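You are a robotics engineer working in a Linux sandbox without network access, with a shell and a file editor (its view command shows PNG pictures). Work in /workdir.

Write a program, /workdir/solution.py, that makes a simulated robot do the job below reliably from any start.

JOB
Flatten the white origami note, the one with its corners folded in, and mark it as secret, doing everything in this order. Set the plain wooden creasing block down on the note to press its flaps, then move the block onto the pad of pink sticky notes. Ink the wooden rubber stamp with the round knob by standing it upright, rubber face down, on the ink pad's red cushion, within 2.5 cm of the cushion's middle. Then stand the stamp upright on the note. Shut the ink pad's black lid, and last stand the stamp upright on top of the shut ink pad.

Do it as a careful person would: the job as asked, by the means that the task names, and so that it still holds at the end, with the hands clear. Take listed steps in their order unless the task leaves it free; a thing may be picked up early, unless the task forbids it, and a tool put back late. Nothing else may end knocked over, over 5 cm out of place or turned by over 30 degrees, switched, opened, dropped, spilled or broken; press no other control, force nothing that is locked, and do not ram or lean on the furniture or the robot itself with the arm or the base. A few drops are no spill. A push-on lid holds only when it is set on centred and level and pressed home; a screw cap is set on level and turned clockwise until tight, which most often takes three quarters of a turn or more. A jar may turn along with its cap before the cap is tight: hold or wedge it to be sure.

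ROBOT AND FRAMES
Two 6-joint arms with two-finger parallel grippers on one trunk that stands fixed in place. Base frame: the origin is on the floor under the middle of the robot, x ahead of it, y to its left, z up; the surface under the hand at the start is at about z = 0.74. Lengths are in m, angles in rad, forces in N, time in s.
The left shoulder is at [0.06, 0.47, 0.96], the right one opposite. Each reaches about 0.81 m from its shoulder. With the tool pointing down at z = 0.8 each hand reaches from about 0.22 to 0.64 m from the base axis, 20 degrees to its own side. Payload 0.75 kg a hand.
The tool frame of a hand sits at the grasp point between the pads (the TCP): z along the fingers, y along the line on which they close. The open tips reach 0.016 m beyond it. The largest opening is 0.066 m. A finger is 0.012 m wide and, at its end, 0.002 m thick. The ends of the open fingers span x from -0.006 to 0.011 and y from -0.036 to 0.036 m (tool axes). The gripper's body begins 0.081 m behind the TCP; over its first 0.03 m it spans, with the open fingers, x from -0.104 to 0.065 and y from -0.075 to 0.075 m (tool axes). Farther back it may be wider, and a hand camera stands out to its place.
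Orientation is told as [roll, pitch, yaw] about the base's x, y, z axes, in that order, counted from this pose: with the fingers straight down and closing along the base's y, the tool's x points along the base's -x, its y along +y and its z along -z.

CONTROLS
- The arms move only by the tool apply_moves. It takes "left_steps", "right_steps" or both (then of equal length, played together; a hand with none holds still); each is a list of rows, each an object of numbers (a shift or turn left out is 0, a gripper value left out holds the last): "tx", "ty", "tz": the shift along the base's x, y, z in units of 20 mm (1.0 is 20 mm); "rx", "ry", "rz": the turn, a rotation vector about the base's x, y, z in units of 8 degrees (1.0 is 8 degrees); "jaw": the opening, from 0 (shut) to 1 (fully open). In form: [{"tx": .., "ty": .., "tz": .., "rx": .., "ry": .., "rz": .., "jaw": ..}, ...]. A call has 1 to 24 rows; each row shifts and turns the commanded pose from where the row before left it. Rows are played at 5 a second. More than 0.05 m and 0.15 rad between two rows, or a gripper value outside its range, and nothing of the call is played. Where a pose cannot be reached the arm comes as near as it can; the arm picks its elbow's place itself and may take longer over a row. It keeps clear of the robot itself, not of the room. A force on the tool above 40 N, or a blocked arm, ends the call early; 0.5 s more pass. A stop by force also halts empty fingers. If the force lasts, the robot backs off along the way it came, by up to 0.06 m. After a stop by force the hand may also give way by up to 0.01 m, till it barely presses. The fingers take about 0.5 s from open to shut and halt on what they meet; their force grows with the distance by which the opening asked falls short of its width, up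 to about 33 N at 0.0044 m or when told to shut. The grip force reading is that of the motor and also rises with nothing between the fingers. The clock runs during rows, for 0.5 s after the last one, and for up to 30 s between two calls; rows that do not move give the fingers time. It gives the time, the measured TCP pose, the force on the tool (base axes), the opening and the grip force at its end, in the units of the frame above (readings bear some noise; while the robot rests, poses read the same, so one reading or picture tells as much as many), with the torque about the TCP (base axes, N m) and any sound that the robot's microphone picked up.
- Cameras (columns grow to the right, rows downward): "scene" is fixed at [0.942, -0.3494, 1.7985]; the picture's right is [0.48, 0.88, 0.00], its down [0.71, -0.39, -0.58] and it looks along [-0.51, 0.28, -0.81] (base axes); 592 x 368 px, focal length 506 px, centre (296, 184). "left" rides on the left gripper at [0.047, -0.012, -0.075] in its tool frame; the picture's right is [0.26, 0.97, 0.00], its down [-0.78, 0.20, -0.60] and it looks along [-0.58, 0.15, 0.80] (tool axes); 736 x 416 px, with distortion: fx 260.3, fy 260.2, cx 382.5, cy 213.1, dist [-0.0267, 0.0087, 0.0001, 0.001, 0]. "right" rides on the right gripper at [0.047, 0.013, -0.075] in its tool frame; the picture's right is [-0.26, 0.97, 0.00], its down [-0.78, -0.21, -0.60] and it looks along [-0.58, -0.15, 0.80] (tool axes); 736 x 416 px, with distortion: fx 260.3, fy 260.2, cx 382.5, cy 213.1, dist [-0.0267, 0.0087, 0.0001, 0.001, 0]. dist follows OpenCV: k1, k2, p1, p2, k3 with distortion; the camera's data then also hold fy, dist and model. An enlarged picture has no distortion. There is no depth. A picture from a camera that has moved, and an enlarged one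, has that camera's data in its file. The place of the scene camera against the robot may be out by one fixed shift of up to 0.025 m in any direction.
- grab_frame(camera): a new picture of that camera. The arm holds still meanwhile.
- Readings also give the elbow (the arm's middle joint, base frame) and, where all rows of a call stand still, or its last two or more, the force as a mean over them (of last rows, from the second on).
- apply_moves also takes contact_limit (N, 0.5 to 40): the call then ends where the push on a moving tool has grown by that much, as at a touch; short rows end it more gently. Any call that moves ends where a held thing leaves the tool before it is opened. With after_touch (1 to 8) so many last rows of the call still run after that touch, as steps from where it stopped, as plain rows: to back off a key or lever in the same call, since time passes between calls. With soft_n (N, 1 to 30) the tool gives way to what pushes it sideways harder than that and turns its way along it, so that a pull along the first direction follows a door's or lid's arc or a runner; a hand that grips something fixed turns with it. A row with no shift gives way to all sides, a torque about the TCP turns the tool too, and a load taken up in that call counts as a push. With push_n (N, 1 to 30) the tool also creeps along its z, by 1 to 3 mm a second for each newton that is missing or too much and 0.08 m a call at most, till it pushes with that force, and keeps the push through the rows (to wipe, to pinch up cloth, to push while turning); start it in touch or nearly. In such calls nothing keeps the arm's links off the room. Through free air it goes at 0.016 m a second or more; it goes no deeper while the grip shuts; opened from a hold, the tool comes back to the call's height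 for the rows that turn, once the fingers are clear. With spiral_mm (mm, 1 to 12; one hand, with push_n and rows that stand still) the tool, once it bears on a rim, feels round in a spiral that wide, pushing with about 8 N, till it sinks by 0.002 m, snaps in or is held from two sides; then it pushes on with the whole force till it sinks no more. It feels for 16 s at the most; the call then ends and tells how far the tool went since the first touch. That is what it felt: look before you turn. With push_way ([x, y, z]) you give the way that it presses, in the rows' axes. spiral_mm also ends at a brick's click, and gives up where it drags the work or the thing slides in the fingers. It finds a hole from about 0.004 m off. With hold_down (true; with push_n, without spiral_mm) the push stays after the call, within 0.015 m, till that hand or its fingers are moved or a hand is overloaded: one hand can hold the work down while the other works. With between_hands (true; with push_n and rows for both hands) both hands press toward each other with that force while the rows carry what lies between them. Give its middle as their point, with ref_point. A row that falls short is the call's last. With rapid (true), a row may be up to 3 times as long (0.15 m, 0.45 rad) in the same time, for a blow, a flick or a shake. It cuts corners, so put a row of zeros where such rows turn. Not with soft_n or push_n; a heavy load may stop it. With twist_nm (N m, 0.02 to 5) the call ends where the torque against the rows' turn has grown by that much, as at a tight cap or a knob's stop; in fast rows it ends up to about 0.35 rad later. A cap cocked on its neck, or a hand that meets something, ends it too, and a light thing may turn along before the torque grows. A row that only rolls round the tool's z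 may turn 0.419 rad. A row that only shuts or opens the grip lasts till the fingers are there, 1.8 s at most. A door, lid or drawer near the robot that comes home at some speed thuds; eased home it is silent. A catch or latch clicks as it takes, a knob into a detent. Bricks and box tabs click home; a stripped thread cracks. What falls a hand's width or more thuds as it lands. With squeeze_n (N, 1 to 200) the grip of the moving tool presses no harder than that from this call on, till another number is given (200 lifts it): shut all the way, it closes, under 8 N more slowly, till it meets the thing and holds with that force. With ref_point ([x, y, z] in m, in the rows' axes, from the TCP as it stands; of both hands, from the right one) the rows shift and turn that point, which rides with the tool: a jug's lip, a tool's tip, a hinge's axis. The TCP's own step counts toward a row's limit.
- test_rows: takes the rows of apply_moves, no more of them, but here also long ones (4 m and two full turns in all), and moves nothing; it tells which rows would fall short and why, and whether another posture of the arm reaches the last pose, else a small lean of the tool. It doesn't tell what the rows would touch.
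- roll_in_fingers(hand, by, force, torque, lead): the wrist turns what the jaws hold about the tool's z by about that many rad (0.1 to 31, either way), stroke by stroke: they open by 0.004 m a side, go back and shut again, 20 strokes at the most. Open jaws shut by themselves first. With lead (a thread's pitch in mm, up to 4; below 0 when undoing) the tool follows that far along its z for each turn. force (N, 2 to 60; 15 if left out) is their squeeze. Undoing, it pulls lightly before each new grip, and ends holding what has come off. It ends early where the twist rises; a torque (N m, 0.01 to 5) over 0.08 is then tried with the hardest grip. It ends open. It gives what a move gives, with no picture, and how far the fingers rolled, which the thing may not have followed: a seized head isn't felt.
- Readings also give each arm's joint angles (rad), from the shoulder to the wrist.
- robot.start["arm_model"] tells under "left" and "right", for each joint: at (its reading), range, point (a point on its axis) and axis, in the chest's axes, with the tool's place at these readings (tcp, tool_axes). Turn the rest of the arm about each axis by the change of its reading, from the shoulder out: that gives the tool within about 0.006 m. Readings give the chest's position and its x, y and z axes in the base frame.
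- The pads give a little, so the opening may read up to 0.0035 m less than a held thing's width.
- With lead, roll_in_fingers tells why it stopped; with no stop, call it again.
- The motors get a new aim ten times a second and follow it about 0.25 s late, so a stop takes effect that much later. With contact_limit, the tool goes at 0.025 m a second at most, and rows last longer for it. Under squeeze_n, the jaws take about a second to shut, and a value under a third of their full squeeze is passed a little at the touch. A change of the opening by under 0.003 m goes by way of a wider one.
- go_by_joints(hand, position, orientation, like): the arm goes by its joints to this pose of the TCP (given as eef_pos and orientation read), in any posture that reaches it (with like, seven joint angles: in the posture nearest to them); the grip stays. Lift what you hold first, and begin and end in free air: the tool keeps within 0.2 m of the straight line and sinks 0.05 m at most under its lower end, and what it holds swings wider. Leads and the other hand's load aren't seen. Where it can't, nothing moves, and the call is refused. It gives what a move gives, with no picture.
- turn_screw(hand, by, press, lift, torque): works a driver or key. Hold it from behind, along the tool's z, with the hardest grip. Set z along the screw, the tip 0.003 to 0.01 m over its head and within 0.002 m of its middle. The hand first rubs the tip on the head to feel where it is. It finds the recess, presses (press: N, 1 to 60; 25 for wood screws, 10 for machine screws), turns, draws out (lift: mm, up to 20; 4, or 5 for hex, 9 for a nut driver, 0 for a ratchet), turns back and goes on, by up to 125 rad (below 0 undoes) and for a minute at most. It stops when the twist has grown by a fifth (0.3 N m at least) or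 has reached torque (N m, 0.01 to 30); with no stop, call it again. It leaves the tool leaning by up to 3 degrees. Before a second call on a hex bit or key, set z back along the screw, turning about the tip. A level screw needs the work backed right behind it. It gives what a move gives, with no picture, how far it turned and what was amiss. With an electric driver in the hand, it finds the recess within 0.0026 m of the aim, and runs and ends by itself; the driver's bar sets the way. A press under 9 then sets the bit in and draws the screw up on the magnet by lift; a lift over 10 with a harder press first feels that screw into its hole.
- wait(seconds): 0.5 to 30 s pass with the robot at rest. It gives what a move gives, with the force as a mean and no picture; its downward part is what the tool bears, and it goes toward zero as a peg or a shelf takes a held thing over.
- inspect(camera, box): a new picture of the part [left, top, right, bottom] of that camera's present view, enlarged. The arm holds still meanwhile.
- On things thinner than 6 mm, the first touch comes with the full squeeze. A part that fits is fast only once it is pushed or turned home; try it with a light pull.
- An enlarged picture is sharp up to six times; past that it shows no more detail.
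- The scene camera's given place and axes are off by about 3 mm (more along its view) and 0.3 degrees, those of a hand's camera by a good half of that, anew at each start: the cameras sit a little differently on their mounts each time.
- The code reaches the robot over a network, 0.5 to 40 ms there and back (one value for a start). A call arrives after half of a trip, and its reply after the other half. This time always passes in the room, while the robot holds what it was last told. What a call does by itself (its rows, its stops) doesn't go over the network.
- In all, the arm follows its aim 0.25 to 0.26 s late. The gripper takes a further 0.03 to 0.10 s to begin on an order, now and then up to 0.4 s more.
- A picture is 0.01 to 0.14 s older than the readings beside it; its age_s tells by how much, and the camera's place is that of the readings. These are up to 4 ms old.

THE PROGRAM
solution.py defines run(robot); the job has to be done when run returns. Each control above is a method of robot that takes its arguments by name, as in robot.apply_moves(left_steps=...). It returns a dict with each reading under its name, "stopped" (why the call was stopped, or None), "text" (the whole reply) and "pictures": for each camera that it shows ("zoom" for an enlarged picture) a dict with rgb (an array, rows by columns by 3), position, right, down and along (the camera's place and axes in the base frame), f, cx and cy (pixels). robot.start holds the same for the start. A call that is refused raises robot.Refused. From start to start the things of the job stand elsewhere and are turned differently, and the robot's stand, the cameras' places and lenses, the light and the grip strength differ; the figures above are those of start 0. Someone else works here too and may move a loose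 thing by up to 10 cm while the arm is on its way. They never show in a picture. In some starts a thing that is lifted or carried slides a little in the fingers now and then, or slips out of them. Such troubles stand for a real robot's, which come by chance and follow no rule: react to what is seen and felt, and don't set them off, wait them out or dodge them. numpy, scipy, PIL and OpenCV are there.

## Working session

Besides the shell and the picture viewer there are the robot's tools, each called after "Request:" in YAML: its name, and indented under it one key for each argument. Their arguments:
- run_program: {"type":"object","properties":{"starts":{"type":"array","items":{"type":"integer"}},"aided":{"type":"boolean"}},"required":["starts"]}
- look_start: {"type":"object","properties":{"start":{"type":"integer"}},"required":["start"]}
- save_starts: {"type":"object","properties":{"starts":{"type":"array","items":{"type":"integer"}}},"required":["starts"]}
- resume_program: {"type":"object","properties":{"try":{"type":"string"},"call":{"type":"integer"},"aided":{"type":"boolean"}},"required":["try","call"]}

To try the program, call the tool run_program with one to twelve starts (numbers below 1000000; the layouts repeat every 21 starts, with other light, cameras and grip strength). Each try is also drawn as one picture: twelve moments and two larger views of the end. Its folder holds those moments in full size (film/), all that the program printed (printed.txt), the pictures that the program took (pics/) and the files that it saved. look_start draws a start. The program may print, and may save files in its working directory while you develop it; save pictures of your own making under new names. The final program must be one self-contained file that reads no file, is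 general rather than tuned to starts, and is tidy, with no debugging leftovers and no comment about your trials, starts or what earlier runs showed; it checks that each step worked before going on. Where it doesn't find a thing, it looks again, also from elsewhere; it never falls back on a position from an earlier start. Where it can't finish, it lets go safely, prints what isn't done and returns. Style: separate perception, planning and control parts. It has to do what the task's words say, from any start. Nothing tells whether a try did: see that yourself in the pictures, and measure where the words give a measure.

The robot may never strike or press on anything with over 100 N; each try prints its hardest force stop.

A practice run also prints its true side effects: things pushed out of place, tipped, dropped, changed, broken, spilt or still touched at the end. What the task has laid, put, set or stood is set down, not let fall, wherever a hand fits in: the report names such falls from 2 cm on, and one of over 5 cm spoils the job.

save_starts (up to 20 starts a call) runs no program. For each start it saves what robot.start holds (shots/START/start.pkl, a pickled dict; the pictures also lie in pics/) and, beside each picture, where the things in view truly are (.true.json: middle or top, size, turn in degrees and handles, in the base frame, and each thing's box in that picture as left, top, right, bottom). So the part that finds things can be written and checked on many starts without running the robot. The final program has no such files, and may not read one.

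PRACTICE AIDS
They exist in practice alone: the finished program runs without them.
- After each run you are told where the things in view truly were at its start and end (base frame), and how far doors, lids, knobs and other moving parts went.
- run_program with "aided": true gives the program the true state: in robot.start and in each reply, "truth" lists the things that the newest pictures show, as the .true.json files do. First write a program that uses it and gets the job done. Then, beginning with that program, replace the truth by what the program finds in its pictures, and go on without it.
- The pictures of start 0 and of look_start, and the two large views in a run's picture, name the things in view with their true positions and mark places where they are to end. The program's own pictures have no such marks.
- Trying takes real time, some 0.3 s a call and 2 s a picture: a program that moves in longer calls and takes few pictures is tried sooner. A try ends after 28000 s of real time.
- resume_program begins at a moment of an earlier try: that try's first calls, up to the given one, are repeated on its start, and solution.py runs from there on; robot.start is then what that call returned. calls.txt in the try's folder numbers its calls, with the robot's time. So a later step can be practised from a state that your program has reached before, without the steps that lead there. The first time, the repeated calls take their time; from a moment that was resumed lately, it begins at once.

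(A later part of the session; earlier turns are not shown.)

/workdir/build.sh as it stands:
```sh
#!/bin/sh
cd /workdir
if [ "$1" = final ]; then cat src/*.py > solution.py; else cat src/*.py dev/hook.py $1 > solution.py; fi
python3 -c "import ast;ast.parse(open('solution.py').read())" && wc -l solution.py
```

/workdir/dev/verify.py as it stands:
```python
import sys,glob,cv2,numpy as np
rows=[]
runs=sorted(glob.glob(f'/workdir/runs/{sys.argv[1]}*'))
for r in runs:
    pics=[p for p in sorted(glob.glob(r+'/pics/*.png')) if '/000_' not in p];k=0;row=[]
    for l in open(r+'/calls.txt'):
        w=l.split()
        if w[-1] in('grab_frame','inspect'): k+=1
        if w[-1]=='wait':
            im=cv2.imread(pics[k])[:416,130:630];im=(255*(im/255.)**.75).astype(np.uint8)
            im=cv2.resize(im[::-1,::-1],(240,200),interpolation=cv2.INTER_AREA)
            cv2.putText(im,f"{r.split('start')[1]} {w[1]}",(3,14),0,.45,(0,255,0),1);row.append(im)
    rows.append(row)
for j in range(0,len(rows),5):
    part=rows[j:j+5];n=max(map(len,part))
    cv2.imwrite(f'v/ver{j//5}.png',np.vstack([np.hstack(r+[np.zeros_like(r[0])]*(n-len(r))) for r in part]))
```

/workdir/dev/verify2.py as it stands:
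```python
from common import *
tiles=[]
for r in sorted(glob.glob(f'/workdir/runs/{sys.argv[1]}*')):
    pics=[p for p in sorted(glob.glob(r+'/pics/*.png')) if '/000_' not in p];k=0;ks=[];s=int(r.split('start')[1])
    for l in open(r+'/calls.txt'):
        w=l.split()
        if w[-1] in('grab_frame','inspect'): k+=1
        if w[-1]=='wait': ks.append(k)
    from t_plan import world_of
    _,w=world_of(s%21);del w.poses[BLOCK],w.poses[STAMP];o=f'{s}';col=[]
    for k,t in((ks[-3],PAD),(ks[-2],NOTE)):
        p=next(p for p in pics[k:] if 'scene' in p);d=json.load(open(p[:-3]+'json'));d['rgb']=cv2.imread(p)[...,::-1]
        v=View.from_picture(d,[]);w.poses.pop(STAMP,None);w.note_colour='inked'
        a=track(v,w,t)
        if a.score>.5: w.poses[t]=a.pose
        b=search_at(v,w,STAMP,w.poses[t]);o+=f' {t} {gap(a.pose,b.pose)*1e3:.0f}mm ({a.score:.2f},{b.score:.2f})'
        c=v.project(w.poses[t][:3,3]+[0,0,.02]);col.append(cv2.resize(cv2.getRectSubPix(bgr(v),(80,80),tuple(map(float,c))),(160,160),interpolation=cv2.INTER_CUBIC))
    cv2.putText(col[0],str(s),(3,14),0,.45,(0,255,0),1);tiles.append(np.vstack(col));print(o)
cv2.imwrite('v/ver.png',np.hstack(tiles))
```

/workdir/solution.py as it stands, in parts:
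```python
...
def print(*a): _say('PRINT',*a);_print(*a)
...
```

```bash
cd /workdir; ./build.sh final; awk 'length>120' solution.py; python3 - <<'E'
import ast,re,collections
s=open('/workdir/solution.py').read();t=ast.parse(s)
c=collections.Counter(re.findall(r'[A-Za-z_]\w*',s))
names=set()
for n in ast.walk(t):
    if isinstance(n,(ast.FunctionDef,ast.ClassDef)): names.add(n.name)
    if isinstance(n,ast.Name) and isinstance(n.ctx,ast.Store): names.add(n.id)
    if isinstance(n,ast.Attribute) and isinstance(n.ctx,ast.Store): names.add(n.attr)
    if isinstance(n,ast.alias): names.add(n.asname or n.name)
print([n for n in names if c[n]<2])
for f in ast.walk(t):
    if isinstance(f,ast.FunctionDef):
        st={n.id for n in ast.walk(f) if isinstance(n,ast.Name) and isinstance(n.ctx,ast.Store)}|{a.arg for a in f.args.args}
        ld={n.id for n in ast.walk(f) if isinstance(n,ast.Name) and isinstance(n.ctx,ast.Load)}
        u=st-ld-{'_','self','cls'}
        if u: print(f.name,u)
E
sed -n 1,204p src/a_geometry.py; sed -n 246,291p src/a_geometry.py
```

```text
1916 solution.py
['run']
"""Press the origami note flat, stamp it and put block and stamp away.

Parts: geometry and shapes, kinematics, perception, planning, control, and the job itself.
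Poses are 4 x 4 matrices in the base frame; lengths are in m, angles in rad.
"""
from dataclasses import dataclass, field, replace
from functools import cached_property, lru_cache, partial
from itertools import product

import cv2
import numpy as np
from numpy.linalg import inv, norm
from scipy.optimize import least_squares
from scipy.spatial import ConvexHull
from scipy.spatial.transform import Rotation

BLOCK, STAMP, NOTE, STICKY, PAD = "creasing block", "rubber stamp", "folded note", "sticky notes", "ink pad"
POT = "pencil pot"
THINGS = (NOTE, PAD, STICKY, STAMP, BLOCK)
DESK_Z = 0.74
WORK_AREA = ((0.17, 0.76), (-0.52, 0.40))
DEG = np.pi / 180
X, Y, Z = 0, 1, 2


class Setback(Exception):
    """A step went wrong in a way that a fresh look and another attempt may mend."""


class Impossible(Exception):
    """The job cannot be finished."""


# ======================================================================================
# Geometry and shapes
# ======================================================================================

def turn(axis, angle):
    """Pose (or stack of poses) turned about a coordinate axis."""
    angle = np.asarray(angle, float)
    pose = np.broadcast_to(np.eye(4), angle.shape + (4, 4)).copy()
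    i, j = (axis + 1) % 3, (axis + 2) % 3
    pose[..., i, i] = pose[..., j, j] = np.cos(angle)
    pose[..., j, i] = np.sin(angle)
    pose[..., i, j] = -np.sin(angle)
    return pose


def shift(x, y, z):
    pose = np.eye(4)
    pose[:3, 3] = x, y, z
    return pose


def twist(step):
    """Pose from three shifts and a rotation vector."""
    pose = shift(*step[:3])
    pose[:3, :3] = cv2.Rodrigues(np.array(step[3:], float))[0]
    return pose


def carry(pose, points):
    """Points given in a pose's frame, in the outer frame."""
    return np.asarray(points) @ pose[:3, :3].T + pose[:3, 3]


def spread_over(poses, points):
    """The points as carried by each of a stack of poses."""
    return points @ np.swapaxes(poses[:, :3, :3], 1, 2) + poses[:, None, :3, 3]


def turn_between(start, end):
    return Rotation.from_matrix(end[:3, :3] @ start[:3, :3].T).as_rotvec()


def gap(first, second):
    """Level distance between two poses."""
    return norm(first[:2, 3] - second[:2, 3])


def differ(first, second, distance, angle):
    return norm(first[:3, 3] - second[:3, 3]) > distance or norm(turn_between(first, second)) > angle


def lean(pose):
    """Angle between a pose's z and the vertical."""
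    return np.arccos(np.clip(pose[..., 2, 2], -1, 1))


def spun(pose, angle):
    """A pose turned about the vertical through its origin."""
    middle = shift(*pose[:3, 3])
    return middle @ turn(Z, angle) @ inv(middle) @ pose


def ramp(value, zero, one):
    return np.clip((value - zero) / (one - zero), 0, 1)


class Convex:
    """A convex solid, as corners and bounding planes."""

    def __init__(self, corners, planes=None):
        self.corners = np.asarray(corners, float)
        if planes is None:
            planes = np.unique(ConvexHull(self.corners).equations.round(6), axis=0)
        self.planes = planes
        self.middle = (self.corners.min(0) + self.corners.max(0)) / 2
        self.radius = norm(self.corners - self.middle, axis=1).max()

    def moved(self, pose):
        return Convex(carry(pose, self.corners), self.planes @ inv(pose))

    def grown(self, margin):
        solid = Convex(self.corners, self.planes - [0, 0, 0, margin])
        solid.radius += 2 * margin
        return solid

    def distance(self, points):
        """Lower bound of each point's distance; negative inside."""
        return (points @ self.planes[:, :3].T + self.planes[:, 3]).max(-1)

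    def hides(self, eye, points):
        """Whether the solid lies between the eye and each point."""
        at_eye = self.planes[:, :3] @ eye + self.planes[:, 3]
        fall = at_eye - (points @ self.planes[:, :3].T + self.planes[:, 3]) + 1e-12
        crossing = at_eye / fall
        enter = np.where(fall > 0, crossing, 0).max(1)
        leave = np.where(fall < 0, crossing, 1).min(1)
        return np.maximum(enter, 0) < np.minimum(leave, 0.9995)

    def skin(self, spacing):
        """Points spread over the surface, corners included."""
        points = []
        for triangle in self.corners[ConvexHull(self.corners).simplices]:
            n = int(np.ceil(2 * norm(triangle - np.roll(triangle, 1, 0), axis=1).max() / spacing))
            shares = [(i, j, n - i - j) for i in range(n + 1) for j in range(n + 1 - i)]
            points.append(np.array(shares) @ triangle / n)
        points = np.vstack(points)
        _, kept = np.unique(np.round(points / spacing), axis=0, return_index=True)
        return np.vstack([self.corners, points[kept]])


def box(xs, ys, zs):
    return Convex(list(product(xs, ys, zs)))


def slab(length, width, bottom, top):
    return box((-length / 2, length / 2), (-width / 2, width / 2), (bottom, top))


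def lathe(profile, sides=16):
    """Solid of revolution about z from (radius, height) pairs."""
    angles = np.arange(sides) * 2 * np.pi / sides
    return Convex([(r * np.cos(a), r * np.sin(a), z) for r, z in profile for a in angles])


# A shape is a list of (colour, solids) layers, with its origin in the middle of its underside.
KNOB_HEIGHT = 0.0575
STICKY_TOP, CUSHION_TOP, LID_TOP, NOTE_TOP = 0.010, 0.013, 0.016, 0.001
HINGE = shift(0, 0.037, 0.008)
LID_OPEN = 100 * DEG
POT_RADIUS, POT_HEIGHT, PENCIL_HEIGHT = 0.03, 0.095, 0.17

BLOCK_SECTION = ((-0.017, 0), (0.017, 0), (0.017, 0.021), (0.014, 0.024), (-0.0055, 0.024), (-0.008, 0.0215))
KNOB_PROFILE = ((0.007, 0.035), (0.0133, 0.05), (0.0149, 0.055), (0.0149, 0.06), (0.0133, 0.065),
                (0.0095, 0.07), (0.003, 0.074))
NOTE_HALF = ((0.1397, -0.054, 0), (0.1397, 0, 0), (0.1397, -0.001, 0.009), (0.0317, 0.108, 0))
SHAPES = {
    BLOCK: [("wood", [Convex([(x, y, z) for x in (-0.0425, 0.0425) for y, z in BLOCK_SECTION])])],
    STAMP: [("wood", [slab(0.059, 0.0275, 0.003, 0.016), lathe(((0.009, 0.016), (0.007, 0.035))),
                      lathe(KNOB_PROFILE)])],
    STICKY: [("pink", [slab(0.076, 0.076, 0, STICKY_TOP)])],
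}
NOTE_SHEET = Convex([(side * x, y, z) for side in (-1, 1) for x, y, z in NOTE_HALF])
FLAP_TIP = 0.034  # the note's corner flaps cover what lies beyond this x, on the side of positive y
LID, LID_TAB = slab(0.1095, 0.072, 0.008, LID_TOP), box((-0.012, 0.012), (-0.041, -0.036), (0.013, LID_TOP))
PLATFORM = box((-0.2, 0.172), (-0.62, 0.62), (0.77, 0.832))


def lid_pose(angle):
    """Where the shut lid's frame goes, in the pad's frame, when the lid is opened by an angle."""
    return HINGE @ turn(X, -angle) @ inv(HINGE)


@lru_cache(maxsize=None)
def pad_shape(lid_angle):
    opened = lid_pose(lid_angle)
    return [("black", [slab(0.11, 0.072, 0, 0.009), LID.moved(opened), LID_TAB.moved(opened)]),
            ("red", [slab(0.097, 0.059, 0.009, CUSHION_TOP)]),
            ("red", [slab(0.0605, 0.0245, LID_TOP + 0.0002, LID_TOP + 0.0004).moved(opened)])]


def solids_of(shape, pose):
    return [solid.moved(pose) for _, solids in shape for solid in solids]


def grounded(name, attitude):
    """A thing's pose in an attitude, centred over the origin and touching its level."""
    corners = np.vstack([solid.corners for solid in solids_of(SHAPES[name], attitude)])
    x, y, _ = (corners.min(0) + corners.max(0)) / 2
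    return shift(-x, -y, -corners[:, Z].min()) @ attitude


@dataclass
class World:
    """What is known about the desk."""
    poses: dict = field(default_factory=dict)
    lid_angle: float = LID_OPEN
    note_colour: str = "white"
    clutter: list = field(default_factory=list)

    def shape(self, name):
        if name == NOTE:
            return [(self.note_colour, [NOTE_SHEET])]
        return pad_shape(self.lid_angle) if name == PAD else SHAPES[name]

    def solids(self, without=()):
        things = [solid for name, pose in self.poses.items() if name not in without
                  for solid in solids_of(self.shape(name), pose)]
        return things + self.clutter + [PLATFORM]

    def support(self, point):
        """The thing (None: the desk) that bears what stands over a point, and the height of its top."""
        pad_top = CUSHION_TOP if self.lid_angle > 0 else LID_TOP
        for name, top in ((PAD, pad_top), (STICKY, STICKY_TOP), (NOTE, NOTE_TOP)):
            if name in self.poses:
                x, y, _ = carry(inv(self.poses[name]), point)
                if self.shape(name)[0][1][0].distance(np.array([x, y, 0])) < 1e-5:
                    return name, DESK_Z + top
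        return None, DESK_Z

    def settled(self, name):
        """A thing's pose, lying as it can rest and at the height of what bears it."""
        pose = self.poses[name]
        rest = nearest_rest(name, pose)
        x_axis, _, _, place = (pose @ inv(rest))[:3].T
        level = self.support(place)[1] if name in (STAMP, BLOCK) else DESK_Z
        return shift(*place[:2], level) @ turn(Z, np.arctan2(x_axis[Y], x_axis[X])) @ rest


# ======================================================================================
# Kinematics
# ======================================================================================

TOOL_DOWN = np.diag([-1.0, 1.0, -1.0, 1.0])
FLANGE = turn(Y, -np.pi / 2) @ TOOL_DOWN
MOVING_JOINTS = [0, 1, 3, 4, 5, 6]
```

```bash
cd /workdir; cp solution.py dev/final_040.py; rm -rf dev/src_040; cp -r src dev/src_040
```

```text
(no output)
```

Request:
run_program:
  starts: [126,127,128,129,130,131,132,133,134,135,136]

```text
start 126: the program ran to its end; ended at 389 s after 330 calls; force stops 0; side effects: none; picture: runs/040_start126/film.png
truly, at the start (base frame, m): creasing block middle [0.469, -0.259, 0.752], turned 123.0 degrees; folded note middle [0.319, -0.135, 0.744], its own corners [[0.331, -0.103, 0.761], [0.314, -0.169, 0.76], [0.292, -0.272, 0.752], [0.362, -0.002, 0.751]], 58% lying open; sticky notes middle [0.4, 0.11, 0.745], turned 53.0 degrees; rubber stamp middle [0.525, -0.189, 0.777], turned -135.0 degrees; ink pad middle [0.53, 0.068, 0.746], turned -11.0 degrees; ink pad lid middle [0.54, 0.117, 0.784], turned to 100.1 degrees (shut 0.0, open 178.0); pencil middle [0.402, -0.417, 0.827], turned -134.0 degrees; colored pencil middle [0.396, -0.422, 0.826], turned -135.0 degrees; colored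 pencil middle [0.39, -0.428, 0.827], turned -136.0 degrees; pencil pot middle [0.383, -0.409, 0.788], turned -135.0 degrees; eraser middle [0.354, -0.443, 0.749], turned -79.0 degrees; tape spool middle [0.333, -0.491, 0.784], turned -65.0 degrees; tape roll middle [0.332, -0.487, 0.783], turned -65.0 degrees; tape dispenser middle [0.333, -0.49, 0.768], turned -65.0 degrees; pen cap middle [0.286, -0.486, 0.745], turned 157.0 degrees
truly, at the end (base frame, m): creasing block middle [0.401, 0.113, 0.762], turned 54.0 degrees; folded note middle [0.286, -0.114, 0.744], its own corners [[0.294, -0.08, 0.761], [0.288, -0.149, 0.76], [0.283, -0.254, 0.752], [0.307, 0.024, 0.751]], 59% lying open; sticky notes middle [0.4, 0.11, 0.745], turned 53.0 degrees; rubber stamp middle [0.527, 0.07, 0.794], turned -13.0 degrees; ink pad middle [0.528, 0.068, 0.746], turned -11.0 degrees; ink pad lid middle [0.528, 0.068, 0.755], turned to -0.0 degrees (shut 0.0, open 178.0); tape spool middle [0.333, -0.491, 0.784], turned -65.0 degrees; tape roll middle [0.332, -0.487, 0.783], turned -65.0 degrees; colored pencil middle [0.39, -0.428, 0.827], turned -136.0 degrees; colored pencil middle [0.396, -0.422, 0.826], turned -135.0 degrees; pencil middle [0.402, -0.417, 0.827], turned -134.0 degrees; tape dispenser middle [0.333, -0.49, 0.768], turned -65.0 degrees; black pen middle [0.263, -0.54, 0.745], turned 157.0 degrees; used-up tape core middle [0.272, -0.654, 0.749], turned -135.0 degrees; pencil pot middle [0.383, -0.409, 0.788], turned -135.0 degrees; eraser middle [0.354, -0.443, 0.749], turned -79.0 degrees
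truly, parts that move: ink pad lid turns from 0 (shut) to 178 (open) degrees: 100.1 at the start, -0 to 100.3 on the way, -0 at the end; crayon case lid turns from 0 (shut) to 115 (open) degrees: -0 at the start, -0 to -0 on the way, -0 at the end; hole punch lever turns from 0 (shut) to 27 (open) degrees: -0 at the start, -0 to -0 on the way, -0 at the end
Trying again, as a move was stopped in row 6 (right hand): the held thing left the tool.
Trying again, as a move was stopped in row 6 (right hand): the held thing left the tool.

start 127: the program ran to its end; ended at 257 s after 227 calls; force stops 0; side effects: none; picture: runs/040_start127/film.png
truly, at the start (base frame, m): creasing block middle [0.308, -0.312, 0.752], turned 49.0 degrees; folded note middle [0.283, -0.1, 0.744], its own corners [[0.296, -0.067, 0.761], [0.279, -0.134, 0.76], [0.257, -0.237, 0.752], [0.327, 0.033, 0.751]], 58% lying open; sticky notes middle [0.248, 0.105, 0.745], turned 120.0 degrees; rubber stamp middle [0.511, -0.199, 0.777], turned -135.0 degrees; ink pad middle [0.535, -0.032, 0.746], turned -60.0 degrees; ink pad lid middle [0.578, -0.007, 0.784], turned to 100.1 degrees (shut 0.0, open 178.0); pencil middle [0.367, -0.381, 0.827], turned -134.0 degrees; colored pencil middle [0.361, -0.387, 0.826], turned -135.0 degrees; colored pencil middle [0.355, -0.393, 0.827], turned -136.0 degrees; pencil pot middle [0.348, -0.374, 0.788], turned -135.0 degrees; eraser middle [0.319, -0.407, 0.749], turned -79.0 degrees; tape spool middle [0.298, -0.455, 0.784], turned -65.0 degrees; tape roll middle [0.296, -0.451, 0.783], turned -65.0 degrees; tape dispenser middle [0.297, -0.455, 0.768], turned -65.0 degrees; pen cap middle [0.251, -0.45, 0.745], turned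 157.0 degrees; black pen middle [0.228, -0.504, 0.745], turned 157.0 degrees
truly, at the end (base frame, m): creasing block middle [0.246, 0.103, 0.762], turned 60.0 degrees; folded note middle [0.29, -0.108, 0.744], its own corners [[0.301, -0.075, 0.761], [0.288, -0.143, 0.76], [0.272, -0.247, 0.752], [0.325, 0.027, 0.751]], 58% lying open; sticky notes middle [0.248, 0.105, 0.745], turned 120.0 degrees; rubber stamp middle [0.534, -0.027, 0.794], turned -61.0 degrees; ink pad middle [0.536, -0.03, 0.746], turned -60.0 degrees; ink pad lid middle [0.535, -0.03, 0.755], turned to -0.0 degrees (shut 0.0, open 178.0); colored pencil middle [0.355, -0.393, 0.827], turned -136.0 degrees; colored pencil middle [0.361, -0.387, 0.826], turned -135.0 degrees; pencil middle [0.367, -0.381, 0.827], turned -134.0 degrees; pencil pot middle [0.348, -0.374, 0.788], turned -135.0 degrees; tape spool middle [0.298, -0.455, 0.784], turned -65.0 degrees; tape roll middle [0.296, -0.451, 0.783], turned -65.0 degrees; tape dispenser middle [0.297, -0.455, 0.768], turned -65.0 degrees; eraser middle [0.319, -0.407, 0.749], turned -79.0 degrees; pen cap middle [0.251, -0.45, 0.745], turned 157.0 degrees; black pen middle [0.228, -0.504, 0.745], turned 157.0 degrees
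truly, parts that move: ink pad lid turns from 0 (shut) to 178 (open) degrees: 100.1 at the start, -0 to 100.3 on the way, -0 at the end; crayon case lid turns from 0 (shut) to 115 (open) degrees: -0 at the start, -0 to -0 on the way, -0 at the end; hole punch lever turns from 0 (shut) to 27 (open) degrees: -0 at the start, -0 to -0 on the way, -0 at the end

start 128: the program ran to its end; ended at 353 s after 286 calls; force stops 0; side effects: none; picture: runs/040_start128/film.png
truly, at the start (base frame, m): creasing block middle [0.508, -0.272, 0.752], turned 65.0 degrees; folded note middle [0.283, -0.1, 0.744], its own corners [[0.296, -0.067, 0.761], [0.279, -0.134, 0.76], [0.257, -0.237, 0.752], [0.327, 0.033, 0.751]], 58% lying open; sticky notes middle [0.28, 0.154, 0.745], turned 67.0 degrees; rubber stamp middle [0.446, -0.241, 0.777], turned -135.0 degrees; ink pad middle [0.532, -0.008, 0.746], turned -21.0 degrees; ink pad lid middle [0.55, 0.038, 0.784], turned to 100.1 degrees (shut 0.0, open 178.0); pencil middle [0.367, -0.381, 0.827], turned -134.0 degrees; colored pencil middle [0.361, -0.387, 0.826], turned -135.0 degrees; colored pencil middle [0.355, -0.393, 0.827], turned -136.0 degrees; pencil pot middle [0.348, -0.374, 0.788], turned -135.0 degrees; eraser middle [0.319, -0.407, 0.749], turned -79.0 degrees; tape spool middle [0.298, -0.455, 0.784], turned -65.0 degrees; tape roll middle [0.296, -0.451, 0.783], turned -65.0 degrees; tape dispenser middle [0.297, -0.455, 0.768], turned -65.0 degrees
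truly, at the end (base frame, m): creasing block middle [0.281, 0.156, 0.762], turned 98.0 degrees; folded note middle [0.288, -0.096, 0.743], its own corners [[0.301, -0.064, 0.759], [0.283, -0.13, 0.76], [0.26, -0.233, 0.752], [0.333, 0.037, 0.751]], 58% lying open; sticky notes middle [0.28, 0.154, 0.745], turned 67.0 degrees; rubber stamp middle [0.533, -0.008, 0.794], turned -126.0 degrees; ink pad middle [0.532, -0.007, 0.746], turned -21.0 degrees; ink pad lid middle [0.532, -0.008, 0.755], turned to -0.0 degrees (shut 0.0, open 178.0); tape roll middle [0.296, -0.451, 0.783], turned -65.0 degrees; colored pencil middle [0.355, -0.393, 0.827], turned -136.0 degrees; colored pencil middle [0.361, -0.387, 0.826], turned -135.0 degrees; pencil middle [0.367, -0.381, 0.827], turned -134.0 degrees; tape dispenser middle [0.297, -0.455, 0.768], turned -65.0 degrees; used-up tape core middle [0.237, -0.619, 0.749], turned -135.0 degrees; black pen middle [0.228, -0.504, 0.745], turned 157.0 degrees; pen cap middle [0.251, -0.45, 0.745], turned 157.0 degrees; pencil pot middle [0.348, -0.374, 0.788], turned -135.0 degrees; letter sheet middle [0.633, 0.322, 0.74], its own corners [[0.601, 0.496, 0.74], [0.457, 0.335, 0.74], [0.664, 0.148, 0.74], [0.809, 0.309, 0.74]], 100% lying open
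truly, parts that move: ink pad lid turns from 0 (shut) to 178 (open) degrees: 100.1 at the start, -0 to 100.1 on the way, -0 at the end; crayon case lid turns from 0 (shut) to 115 (open) degrees: -0 at the start, -0 to -0 on the way, -0 at the end; hole punch lever turns from 0 (shut) to 27 (open) degrees: -0 at the start, -0 to -0 on the way, -0 at the end
Trying again, as a move was stopped in row 16 (left hand): the held thing left the tool.

start 129: the program ran to its end; ended at 260 s after 260 calls; force stops 0; side effects: none; picture: runs/040_start129/film.png
truly, at the start (base frame, m): creasing block middle [0.426, -0.295, 0.752], turned -76.0 degrees; folded note middle [0.319, -0.135, 0.744], its own corners [[0.331, -0.103, 0.761], [0.314, -0.169, 0.76], [0.292, -0.272, 0.752], [0.362, -0.002, 0.751]], 58% lying open; sticky notes middle [0.518, 0.192, 0.745], turned 142.0 degrees; rubber stamp middle [0.626, -0.111, 0.777], turned -135.0 degrees; ink pad middle [0.486, 0.053, 0.746], turned 12.0 degrees; ink pad lid middle [0.475, 0.102, 0.784], turned to 100.1 degrees (shut 0.0, open 178.0); pencil middle [0.402, -0.417, 0.827], turned -134.0 degrees; colored pencil middle [0.396, -0.422, 0.826], turned -135.0 degrees; colored pencil middle [0.39, -0.428, 0.827], turned -136.0 degrees; pencil pot middle [0.383, -0.409, 0.788], turned -135.0 degrees; eraser middle [0.354, -0.443, 0.749], turned -79.0 degrees; tape spool middle [0.333, -0.491, 0.784], turned -65.0 degrees; tape roll middle [0.332, -0.487, 0.783], turned -65.0 degrees
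truly, at the end (base frame, m): creasing block middle [0.52, 0.193, 0.762], turned -113.0 degrees; folded note middle [0.307, -0.125, 0.744], its own corners [[0.319, -0.093, 0.761], [0.305, -0.16, 0.76], [0.286, -0.264, 0.751], [0.346, 0.009, 0.751]], 58% lying open; sticky notes middle [0.518, 0.192, 0.745], turned 142.0 degrees; rubber stamp middle [0.485, 0.059, 0.794], turned 163.0 degrees; ink pad middle [0.486, 0.055, 0.746], turned 12.0 degrees; ink pad lid middle [0.486, 0.054, 0.755], turned to -0.0 degrees (shut 0.0, open 178.0); colored pencil middle [0.39, -0.428, 0.827], turned -136.0 degrees; colored pencil middle [0.396, -0.422, 0.826], turned -135.0 degrees; pencil middle [0.402, -0.417, 0.827], turned -134.0 degrees; pencil pot middle [0.383, -0.409, 0.788], turned -135.0 degrees; tape spool middle [0.333, -0.491, 0.784], turned -65.0 degrees; tape roll middle [0.332, -0.487, 0.783], turned -65.0 degrees; eraser middle [0.354, -0.443, 0.749], turned -79.0 degrees; tape dispenser middle [0.333, -0.49, 0.768], turned -65.0 degrees; pen cap middle [0.286, -0.486, 0.745], turned 157.0 degrees; black pen middle [0.263, -0.54, 0.745], turned 157.0 degrees
truly, parts that move: ink pad lid turns from 0 (shut) to 178 (open) degrees: 100.1 at the start, -0 to 100.4 on the way, -0 at the end; crayon case lid turns from 0 (shut) to 115 (open) degrees: -0 at the start, -0 to -0 on the way, -0 at the end; hole punch lever turns from 0 (shut) to 27 (open) degrees: -0 at the start, -0 to -0 on the way, -0 at the end

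start 130: the program ran to its end; ended at 266 s after 250 calls; force stops 0; side effects: none; picture: runs/040_start130/film.png
truly, at the start (base frame, m): creasing block middle [0.495, -0.304, 0.752], turned 77.0 degrees; folded note middle [0.283, -0.1, 0.744], its own corners [[0.296, -0.068, 0.761], [0.279, -0.134, 0.76], [0.257, -0.237, 0.752], [0.327, 0.033, 0.751]], 58% lying open; sticky notes middle [0.25, 0.095, 0.745], turned 8.0 degrees; rubber stamp middle [0.478, -0.222, 0.777], turned -135.0 degrees; ink pad middle [0.432, 0.074, 0.746], turned -102.0 degrees; ink pad lid middle [0.481, 0.064, 0.784], turned to 100.1 degrees (shut 0.0, open 178.0); pencil middle [0.366, -0.381, 0.827], turned -134.0 degrees; colored pencil middle [0.361, -0.387, 0.826], turned -135.0 degrees; colored pencil middle [0.355, -0.393, 0.827], turned -136.0 degrees; pencil pot middle [0.348, -0.374, 0.788], turned -135.0 degrees; eraser middle [0.319, -0.407, 0.749], turned -79.0 degrees; tape spool middle [0.298, -0.455, 0.784], turned -65.0 degrees; tape roll middle [0.296, -0.451, 0.783], turned -65.0 degrees; tape dispenser middle [0.297, -0.455, 0.768], turned -65.0 degrees; pen cap middle [0.251, -0.45, 0.745], turned 157.0 degrees; letter sheet middle [0.633, 0.322, 0.74], its own corners [[0.601, 0.495, 0.74], [0.457, 0.335, 0.74], [0.664, 0.148, 0.74], [0.809, 0.308, 0.74]], 100% lying open
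truly, at the end (base frame, m): creasing block middle [0.243, 0.092, 0.762], turned 54.0 degrees; folded note middle [0.263, -0.079, 0.744], its own corners [[0.271, -0.046, 0.761], [0.263, -0.114, 0.76], [0.256, -0.219, 0.751], [0.287, 0.058, 0.751]], 58% lying open; sticky notes middle [0.251, 0.094, 0.745], turned 8.0 degrees; rubber stamp middle [0.439, 0.074, 0.794], turned 167.0 degrees; ink pad middle [0.434, 0.069, 0.746], turned -101.0 degrees; ink pad lid middle [0.434, 0.069, 0.755], turned to -0.0 degrees (shut 0.0, open 178.0); colored pencil middle [0.355, -0.393, 0.827], turned -136.0 degrees; colored pencil middle [0.361, -0.387, 0.826], turned -135.0 degrees; pencil middle [0.366, -0.381, 0.827], turned -134.0 degrees; pencil pot middle [0.348, -0.374, 0.788], turned -135.0 degrees; tape spool middle [0.298, -0.455, 0.784], turned -65.0 degrees; tape roll middle [0.296, -0.451, 0.783], turned -65.0 degrees; tape dispenser middle [0.297, -0.455, 0.768], turned -65.0 degrees; eraser middle [0.319, -0.407, 0.749], turned -79.0 degrees; pen cap middle [0.251, -0.45, 0.745], turned 157.0 degrees; black pen middle [0.228, -0.505, 0.745], turned 157.0 degrees
truly, parts that move: ink pad lid turns from 0 (shut) to 178 (open) degrees: 100.1 at the start, -0 to 100.3 on the way, -0 at the end; crayon case lid turns from 0 (shut) to 115 (open) degrees: -0 at the start, -0 to -0 on the way, -0 at the end; hole punch lever turns from 0 (shut) to 27 (open) degrees: -0 at the start, -0 to -0 on the way, -0 at the end

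start 131: the program ran to its end; ended at 252 s after 213 calls; force stops 0; side effects: none; picture: runs/040_start131/film.png
truly, at the start (base frame, m): creasing block middle [0.515, -0.265, 0.752], turned -54.0 degrees; folded note middle [0.283, -0.17, 0.744], its own corners [[0.296, -0.138, 0.761], [0.279, -0.205, 0.76], [0.257, -0.308, 0.752], [0.327, -0.037, 0.751]], 58% lying open; sticky notes middle [0.325, 0.089, 0.745], turned -174.0 degrees; rubber stamp middle [0.502, -0.157, 0.777], turned -135.0 degrees; ink pad middle [0.471, -0.013, 0.746], turned -148.0 degrees; ink pad lid middle [0.498, -0.055, 0.784], turned to 100.1 degrees (shut 0.0, open 178.0); pencil middle [0.366, -0.452, 0.827], turned -134.0 degrees; colored pencil middle [0.361, -0.458, 0.826], turned -135.0 degrees; colored pencil middle [0.355, -0.464, 0.827], turned -136.0 degrees; pencil pot middle [0.348, -0.445, 0.788], turned -135.0 degrees; eraser middle [0.319, -0.478, 0.749], turned -79.0 degrees; letter sheet middle [0.633, 0.251, 0.74], its own corners [[0.601, 0.425, 0.74], [0.457, 0.264, 0.74], [0.664, 0.077, 0.74], [0.809, 0.238, 0.74]], 100% lying open; tape spool middle [0.298, -0.526, 0.784], turned -65.0 degrees; tape roll middle [0.296, -0.522, 0.783], turned -65.0 degrees; tape dispenser middle [0.297, -0.525, 0.768], turned -65.0 degrees; ruler middle [0.79, 0.122, 0.741], turned -133.0 degrees
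truly, at the end (base frame, m): creasing block middle [0.325, 0.089, 0.762], turned 111.0 degrees; folded note middle [0.284, -0.172, 0.744], its own corners [[0.296, -0.14, 0.761], [0.28, -0.206, 0.76], [0.26, -0.31, 0.752], [0.324, -0.038, 0.751]], 58% lying open; sticky notes middle [0.325, 0.089, 0.745], turned -174.0 degrees; rubber stamp middle [0.468, -0.01, 0.794], turned -133.0 degrees; ink pad middle [0.469, -0.009, 0.746], turned -148.0 degrees; ink pad lid middle [0.469, -0.009, 0.755], turned to -0.0 degrees (shut 0.0, open 178.0); pencil middle [0.366, -0.452, 0.827], turned -134.0 degrees; colored pencil middle [0.355, -0.464, 0.827], turned -136.0 degrees; colored pencil middle [0.361, -0.458, 0.826], turned -135.0 degrees; pencil pot middle [0.348, -0.445, 0.788], turned -135.0 degrees; tape spool middle [0.298, -0.526, 0.784], turned -65.0 degrees; tape roll middle [0.296, -0.522, 0.783], turned -65.0 degrees; eraser middle [0.319, -0.478, 0.749], turned -79.0 degrees; tape dispenser middle [0.297, -0.525, 0.768], turned -65.0 degrees; black pen middle [0.228, -0.575, 0.745], turned 157.0 degrees; used-up tape core middle [0.237, -0.689, 0.749], turned -135.0 degrees
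truly, parts that move: ink pad lid turns from 0 (shut) to 178 (open) degrees: 100.1 at the start, -0 to 100.3 on the way, -0 at the end; crayon case lid turns from 0 (shut) to 115 (open) degrees: -0 at the start, -0 to -0 on the way, -0 at the end; hole punch lever turns from 0 (shut) to 27 (open) degrees: -0 at the start, -0 to -0 on the way, -0 at the end

start 132: the program ran to its end; ended at 264 s after 235 calls; force stops 0; side effects: none; picture: runs/040_start132/film.png
truly, at the start (base frame, m): creasing block middle [0.289, -0.309, 0.752], turned 62.0 degrees; folded note middle [0.283, -0.1, 0.744], its own corners [[0.296, -0.068, 0.761], [0.279, -0.134, 0.76], [0.257, -0.237, 0.752], [0.327, 0.033, 0.751]], 58% lying open; sticky notes middle [0.434, 0.215, 0.745], turned 34.0 degrees; rubber stamp middle [0.499, -0.085, 0.777], turned -135.0 degrees; ink pad middle [0.591, 0.054, 0.746], turned -62.0 degrees; ink pad lid middle [0.636, 0.077, 0.784], turned to 100.1 degrees (shut 0.0, open 178.0); pencil middle [0.366, -0.381, 0.827], turned -134.0 degrees; colored pencil middle [0.361, -0.387, 0.826], turned -135.0 degrees; colored pencil middle [0.355, -0.393, 0.827], turned -136.0 degrees; pencil pot middle [0.348, -0.374, 0.788], turned -135.0 degrees; eraser middle [0.319, -0.407, 0.749], turned -79.0 degrees; tape spool middle [0.298, -0.455, 0.784], turned -65.0 degrees; tape roll middle [0.296, -0.451, 0.783], turned -65.0 degrees; tape dispenser middle [0.297, -0.455, 0.768], turned -65.0 degrees; pen cap middle [0.251, -0.45, 0.745], turned 157.0 degrees
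truly, at the end (base frame, m): creasing block middle [0.438, 0.212, 0.762], turned 80.0 degrees; folded note middle [0.285, -0.097, 0.744], its own corners [[0.298, -0.065, 0.761], [0.28, -0.132, 0.76], [0.256, -0.234, 0.752], [0.33, 0.035, 0.751]], 58% lying open; sticky notes middle [0.434, 0.215, 0.745], turned 34.0 degrees; rubber stamp middle [0.591, 0.053, 0.794], turned -155.0 degrees; ink pad middle [0.593, 0.053, 0.746], turned -62.0 degrees; ink pad lid middle [0.592, 0.053, 0.755], turned to -0.0 degrees (shut 0.0, open 178.0); colored pencil middle [0.355, -0.393, 0.827], turned -136.0 degrees; colored pencil middle [0.361, -0.387, 0.826], turned -135.0 degrees; pencil middle [0.366, -0.381, 0.827], turned -134.0 degrees; used-up tape core middle [0.237, -0.619, 0.749], turned -135.0 degrees; tape dispenser middle [0.297, -0.455, 0.768], turned -65.0 degrees; pencil pot middle [0.348, -0.374, 0.788], turned -135.0 degrees; letter sheet middle [0.633, 0.322, 0.74], its own corners [[0.601, 0.495, 0.74], [0.457, 0.335, 0.74], [0.664, 0.148, 0.74], [0.809, 0.308, 0.74]], 100% lying open
truly, parts that move: ink pad lid turns from 0 (shut) to 178 (open) degrees: 100.1 at the start, -0 to 100.1 on the way, -0 at the end; crayon case lid turns from 0 (shut) to 115 (open) degrees: -0 at the start, -0 to -0 on the way, -0 at the end; hole punch lever turns from 0 (shut) to 27 (open) degrees: -0 at the start, -0 to -0 on the way, -0 at the end; embosser lever turns from 0 (shut) to 18 (open) degrees: -0 at the start, -0 to -0 on the way, -0 at the end; pencil sharpener crank turns from 0 (shut) to 360 (open) degrees: 0 at the start, 0 to 0 on the way, 0 at the end

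start 133: the program ran to its end; ended at 263 s after 213 calls; force stops 0; side effects: none; picture: runs/040_start133/film.png
truly, at the start (base frame, m): creasing block middle [0.38, -0.315, 0.752], turned 137.0 degrees; folded note middle [0.283, -0.17, 0.744], its own corners [[0.296, -0.138, 0.761], [0.279, -0.205, 0.76], [0.257, -0.308, 0.752], [0.327, -0.037, 0.751]], 58% lying open; sticky notes middle [0.416, 0.134, 0.745], turned 121.0 degrees; rubber stamp middle [0.527, -0.1, 0.777], turned -135.0 degrees; ink pad middle [0.486, 0.016, 0.746], turned 44.0 degrees; ink pad lid middle [0.452, 0.052, 0.784], turned to 100.1 degrees (shut 0.0, open 178.0); pencil middle [0.366, -0.452, 0.827], turned -134.0 degrees; colored pencil middle [0.361, -0.458, 0.826], turned -135.0 degrees; colored pencil middle [0.355, -0.464, 0.827], turned -136.0 degrees; pencil pot middle [0.348, -0.445, 0.788], turned -135.0 degrees; tape roll middle [0.296, -0.522, 0.783], turned -65.0 degrees; tape dispenser middle [0.297, -0.525, 0.768], turned -65.0 degrees; letter sheet middle [0.633, 0.251, 0.74], its own corners [[0.601, 0.425, 0.74], [0.457, 0.264, 0.74], [0.664, 0.077, 0.74], [0.809, 0.238, 0.74]], 100% lying open; black pen middle [0.228, -0.575, 0.745], turned 157.0 degrees
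truly, at the end (base frame, m): creasing block middle [0.418, 0.132, 0.762], turned 75.0 degrees; folded note middle [0.287, -0.169, 0.744], its own corners [[0.298, -0.137, 0.761], [0.284, -0.204, 0.76], [0.264, -0.307, 0.751], [0.326, -0.035, 0.751]], 59% lying open; sticky notes middle [0.416, 0.134, 0.745], turned 121.0 degrees; rubber stamp middle [0.487, 0.013, 0.794], turned -122.0 degrees; ink pad middle [0.488, 0.017, 0.746], turned 43.0 degrees; ink pad lid middle [0.489, 0.017, 0.755], turned to -0.0 degrees (shut 0.0, open 178.0); pencil middle [0.366, -0.452, 0.827], turned -134.0 degrees; colored pencil middle [0.355, -0.464, 0.827], turned -136.0 degrees; colored pencil middle [0.361, -0.458, 0.826], turned -135.0 degrees; pencil pot middle [0.348, -0.445, 0.788], turned -135.0 degrees; tape spool middle [0.298, -0.526, 0.784], turned -65.0 degrees; tape roll middle [0.296, -0.522, 0.783], turned -65.0 degrees; eraser middle [0.319, -0.478, 0.749], turned -79.0 degrees; tape dispenser middle [0.297, -0.525, 0.768], turned -65.0 degrees; black pen middle [0.228, -0.575, 0.745], turned 157.0 degrees; used-up tape core middle [0.237, -0.689, 0.749], turned -135.0 degrees
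truly, parts that move: ink pad lid turns from 0 (shut) to 178 (open) degrees: 100.1 at the start, -0 to 100.1 on the way, -0 at the end; crayon case lid turns from 0 (shut) to 115 (open) degrees: -0 at the start, -0 to -0 on the way, -0 at the end; hole punch lever turns from 0 (shut) to 27 (open) degrees: -0 at the start, -0 to -0 on the way, -0 at the end

start 134: the program ran to its end; ended at 285 s after 255 calls; force stops 0; side effects: none; picture: runs/040_start134/film.png
truly, at the start (base frame, m): creasing block middle [0.604, -0.154, 0.752], turned -97.0 degrees; folded note middle [0.421, -0.12, 0.744], its own corners [[0.407, -0.088, 0.761], [0.442, -0.147, 0.76], [0.499, -0.236, 0.752], [0.357, 0.005, 0.751]], 58% lying open; sticky notes middle [0.277, -0.009, 0.745], turned -178.0 degrees; rubber stamp middle [0.572, 0.116, 0.777], turned -90.0 degrees; ink pad middle [0.496, 0.206, 0.746], turned 89.0 degrees; ink pad lid middle [0.446, 0.207, 0.784], turned to 100.1 degrees (shut 0.0, open 178.0); index card middle [0.39, -0.615, 0.74], its own corners [[0.348, -0.554, 0.74], [0.357, -0.681, 0.74], [0.432, -0.676, 0.74], [0.423, -0.549, 0.74]], 100% lying open; index card middle [0.385, -0.76, 0.74], its own corners [[0.35, -0.695, 0.74], [0.344, -0.821, 0.74], [0.42, -0.825, 0.74], [0.426, -0.699, 0.74]], 100% lying open; eraser middle [0.48, -0.79, 0.746], turned -20.0 degrees; letter sheet middle [0.37, 0.425, 0.74], its own corners [[0.225, 0.525, 0.74], [0.236, 0.31, 0.74], [0.515, 0.325, 0.74], [0.504, 0.54, 0.74]], 100% lying open; paste brush middle [0.57, -0.72, 0.745], turned -28.0 degrees; sketch pad middle [0.445, -0.925, 0.746], turned -88.0 degrees; ruler middle [0.572, 0.445, 0.741], turned -88.0 degrees; hole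 punch lever middle [0.698, 0.4, 0.795], turned to -0.0 degrees (shut 0.0, open 27.0)
truly, at the end (base frame, m): creasing block middle [0.28, -0.009, 0.762], turned -60.0 degrees; folded note middle [0.406, -0.121, 0.743], its own corners [[0.391, -0.09, 0.761], [0.428, -0.148, 0.76], [0.488, -0.235, 0.751], [0.338, 0.002, 0.751]], 58% lying open; sticky notes middle [0.277, -0.009, 0.745], turned -178.0 degrees; rubber stamp middle [0.499, 0.208, 0.794], turned -167.0 degrees; ink pad middle [0.498, 0.205, 0.746], turned 89.0 degrees; ink pad lid middle [0.499, 0.205, 0.755], turned to -0.0 degrees (shut 0.0, open 178.0); letter sheet middle [0.37, 0.425, 0.74], its own corners [[0.225, 0.525, 0.74], [0.236, 0.31, 0.74], [0.515, 0.325, 0.74], [0.504, 0.54, 0.74]], 100% lying open; index card middle [0.39, -0.615, 0.74], its own corners [[0.348, -0.554, 0.74], [0.357, -0.681, 0.74], [0.432, -0.676, 0.74], [0.423, -0.549, 0.74]], 100% lying open; index card middle [0.385, -0.76, 0.74], its own corners [[0.35, -0.695, 0.74], [0.344, -0.821, 0.74], [0.42, -0.825, 0.74], [0.426, -0.699, 0.74]], 100% lying open; ruler middle [0.572, 0.445, 0.741], turned -88.0 degrees; eraser middle [0.48, -0.79, 0.746], turned -20.0 degrees; origami square middle [0.305, 0.67, 0.74], its own corners [[0.237, 0.751, 0.74], [0.224, 0.602, 0.74], [0.373, 0.589, 0.74], [0.386, 0.738, 0.74]], 100% lying open; paste brush middle [0.57, -0.72, 0.745], turned -28.0 degrees; origami square middle [0.48, 0.685, 0.74], its own corners [[0.396, 0.75, 0.74], [0.415, 0.601, 0.74], [0.564, 0.62, 0.74], [0.545, 0.769, 0.74]], 100% lying open; hole punch lever middle [0.698, 0.4, 0.795], turned to -0.0 degrees (shut 0.0, open 27.0); sketch pad middle [0.445, -0.925, 0.746], turned -88.0 degrees
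truly, parts that move: ink pad lid turns from 0 (shut) to 178 (open) degrees: 100.1 at the start, -0 to 100.1 on the way, -0 at the end; hole punch lever turns from 0 (shut) to 27 (open) degrees: -0 at the start, -0 to -0 on the way, -0 at the end; embosser lever turns from 0 (shut) to 18 (open) degrees: -0 at the start, -0 to -0 on the way, -0 at the end; crayon case lid turns from 0 (shut) to 115 (open) degrees: -0 at the start, -0 to -0 on the way, -0 at the end
Trying again, as the rubber stamp is not held properly.

start 135: the program ran to its end; ended at 318 s after 289 calls; force stops 0; side effects: none; picture: runs/040_start135/film.png
truly, at the start (base frame, m): creasing block middle [0.475, -0.304, 0.752], turned -73.0 degrees; folded note middle [0.283, -0.1, 0.744], its own corners [[0.296, -0.067, 0.761], [0.279, -0.134, 0.76], [0.257, -0.237, 0.752], [0.327, 0.033, 0.751]], 58% lying open; sticky notes middle [0.319, 0.19, 0.745], turned 111.0 degrees; rubber stamp middle [0.501, -0.032, 0.777], turned -135.0 degrees; ink pad middle [0.474, 0.086, 0.746], turned -40.0 degrees; ink pad lid middle [0.506, 0.125, 0.784], turned to 100.1 degrees (shut 0.0, open 178.0); pencil middle [0.367, -0.381, 0.827], turned -134.0 degrees; colored pencil middle [0.361, -0.387, 0.826], turned -135.0 degrees; colored pencil middle [0.355, -0.393, 0.827], turned -136.0 degrees; pencil pot middle [0.348, -0.374, 0.788], turned -135.0 degrees; letter sheet middle [0.633, 0.322, 0.74], its own corners [[0.601, 0.496, 0.74], [0.457, 0.335, 0.74], [0.664, 0.148, 0.74], [0.809, 0.309, 0.74]], 100% lying open; eraser middle [0.319, -0.407, 0.749], turned -79.0 degrees; tape spool middle [0.298, -0.455, 0.784], turned -65.0 degrees; tape roll middle [0.296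, -0.451, 0.783], turned -65.0 degrees; tape dispenser middle [0.297, -0.455, 0.768], turned -65.0 degrees; pen cap middle [0.251, -0.45, 0.745], turned 157.0 degrees
truly, at the end (base frame, m): creasing block middle [0.319, 0.181, 0.762], turned -114.0 degrees; folded note middle [0.283, -0.096, 0.744], its own corners [[0.297, -0.065, 0.761], [0.278, -0.131, 0.76], [0.254, -0.233, 0.751], [0.329, 0.036, 0.751]], 58% lying open; sticky notes middle [0.319, 0.19, 0.745], turned 111.0 degrees; rubber stamp middle [0.478, 0.084, 0.794], turned -26.0 degrees; ink pad middle [0.475, 0.084, 0.746], turned -40.0 degrees; ink pad lid middle [0.475, 0.084, 0.755], turned to -0.0 degrees (shut 0.0, open 178.0); colored pencil middle [0.355, -0.393, 0.827], turned -136.0 degrees; colored pencil middle [0.361, -0.387, 0.826], turned -135.0 degrees; pencil middle [0.367, -0.381, 0.827], turned -134.0 degrees; tape spool middle [0.298, -0.455, 0.784], turned -65.0 degrees; tape roll middle [0.296, -0.451, 0.783], turned -65.0 degrees; pencil pot middle [0.348, -0.374, 0.788], turned -135.0 degrees; tape dispenser middle [0.297, -0.455, 0.768], turned -65.0 degrees; eraser middle [0.319, -0.407, 0.749], turned -79.0 degrees; black pen middle [0.228, -0.504, 0.745], turned 157.0 degrees; used-up tape core middle [0.237, -0.619, 0.749], turned -135.0 degrees
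truly, parts that move: ink pad lid turns from 0 (shut) to 178 (open) degrees: 100.1 at the start, -0 to 100.1 on the way, -0 at the end; crayon case lid turns from 0 (shut) to 115 (open) degrees: -0 at the start, -0 to -0 on the way, -0 at the end; hole punch lever turns from 0 (shut) to 27 (open) degrees: -0 at the start, -0 to -0 on the way, -0 at the end
Trying again, as a move was stopped in row 6 (right hand): the held thing left the tool.

start 136: the program ran to its end; ended at 258 s after 213 calls; force stops 0; side effects: none; picture: runs/040_start136/film.png
truly, at the start (base frame, m): creasing block middle [0.371, -0.31, 0.752], turned 120.0 degrees; folded note middle [0.248, -0.135, 0.744], its own corners [[0.261, -0.103, 0.761], [0.244, -0.169, 0.76], [0.221, -0.272, 0.752], [0.291, -0.002, 0.751]], 58% lying open; sticky notes middle [0.381, 0.08, 0.745], turned 55.0 degrees; rubber stamp middle [0.537, -0.18, 0.777], turned -135.0 degrees; ink pad middle [0.492, -0.051, 0.746], turned -7.0 degrees; ink pad lid middle [0.499, -0.001, 0.784], turned to 100.1 degrees (shut 0.0, open 178.0); pencil middle [0.331, -0.417, 0.827], turned -134.0 degrees; colored pencil middle [0.325, -0.423, 0.826], turned -135.0 degrees; colored pencil middle [0.32, -0.428, 0.827], turned -136.0 degrees; pencil pot middle [0.312, -0.41, 0.788], turned -135.0 degrees; tape roll middle [0.261, -0.487, 0.783], turned -65.0 degrees; tape dispenser middle [0.262, -0.49, 0.768], turned -65.0 degrees; black pen middle [0.192, -0.54, 0.745], turned 157.0 degrees; letter sheet middle [0.598, 0.286, 0.74], its own corners [[0.566, 0.46, 0.74], [0.421, 0.3, 0.74], [0.629, 0.113, 0.74], [0.774, 0.273, 0.74]], 100% lying open
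truly, at the end (base frame, m): creasing block middle [0.38, 0.08, 0.762], turned -154.0 degrees; folded note middle [0.255, -0.137, 0.744], its own corners [[0.268, -0.105, 0.761], [0.251, -0.172, 0.76], [0.229, -0.275, 0.751], [0.298, -0.004, 0.751]], 58% lying open; sticky notes middle [0.381, 0.08, 0.745], turned 55.0 degrees; rubber stamp middle [0.493, -0.05, 0.794], turned -140.0 degrees; ink pad middle [0.492, -0.051, 0.746], turned -8.0 degrees; ink pad lid middle [0.492, -0.051, 0.755], turned to -0.0 degrees (shut 0.0, open 178.0); pencil middle [0.331, -0.417, 0.827], turned -134.0 degrees; colored pencil middle [0.32, -0.428, 0.827], turned -136.0 degrees; colored pencil middle [0.325, -0.423, 0.826], turned -135.0 degrees; pencil pot middle [0.312, -0.41, 0.788], turned -135.0 degrees; tape spool middle [0.263, -0.491, 0.784], turned -65.0 degrees; tape roll middle [0.261, -0.487, 0.783], turned -65.0 degrees; eraser middle [0.283, -0.443, 0.749], turned -79.0 degrees; tape dispenser middle [0.262, -0.49, 0.768], turned -65.0 degrees; black pen middle [0.192, -0.54, 0.745], turned 157.0 degrees; used-up tape core middle [0.202, -0.654, 0.749], turned -135.0 degrees
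truly, parts that move: ink pad lid turns from 0 (shut) to 178 (open) degrees: 100.1 at the start, -0 to 100.2 on the way, -0 at the end; crayon case lid turns from 0 (shut) to 115 (open) degrees: -0 at the start, -0 to -0 on the way, -0 at the end; hole punch lever turns from 0 (shut) to 27 (open) degrees: -0 at the start, -0 to -0 on the way, -0 at the end
```

```bash
cd /workdir/dev; export OPENBLAS_NUM_THREADS=1; python3 verify.py 040; timeout 500 python3 verify2.py 040; ls v/ver*
```

```text
126 ink pad 13mm (0.88,0.28) folded note 3mm (1.02,0.75)
127 ink pad 4mm (0.65,0.88) folded note 2mm (1.00,0.43)
128 ink pad 2mm (0.86,0.81) folded note 6mm (1.01,0.87)
129 ink pad 4mm (0.81,0.90) folded note 6mm (1.01,0.79)
130 ink pad 10mm (0.82,0.84) folded note 6mm (0.95,0.70)
131 ink pad 4mm (0.77,0.87) folded note 5mm (0.97,0.82)
132 ink pad 3mm (0.96,0.78) folded note 4mm (1.01,0.84)
133 ink pad 4mm (0.86,0.92) folded note 8mm (0.94,0.65)
134 ink pad 48mm (0.91,0.00) folded note 22mm (1.08,0.73)
135 ink pad 1mm (0.79,0.80) folded note 12mm (1.02,0.83)
136 ink pad 4mm (0.83,0.94) folded note 7mm (1.01,0.69)
v/ver.png
v/ver0.png
v/ver1.png
v/ver2.png
```

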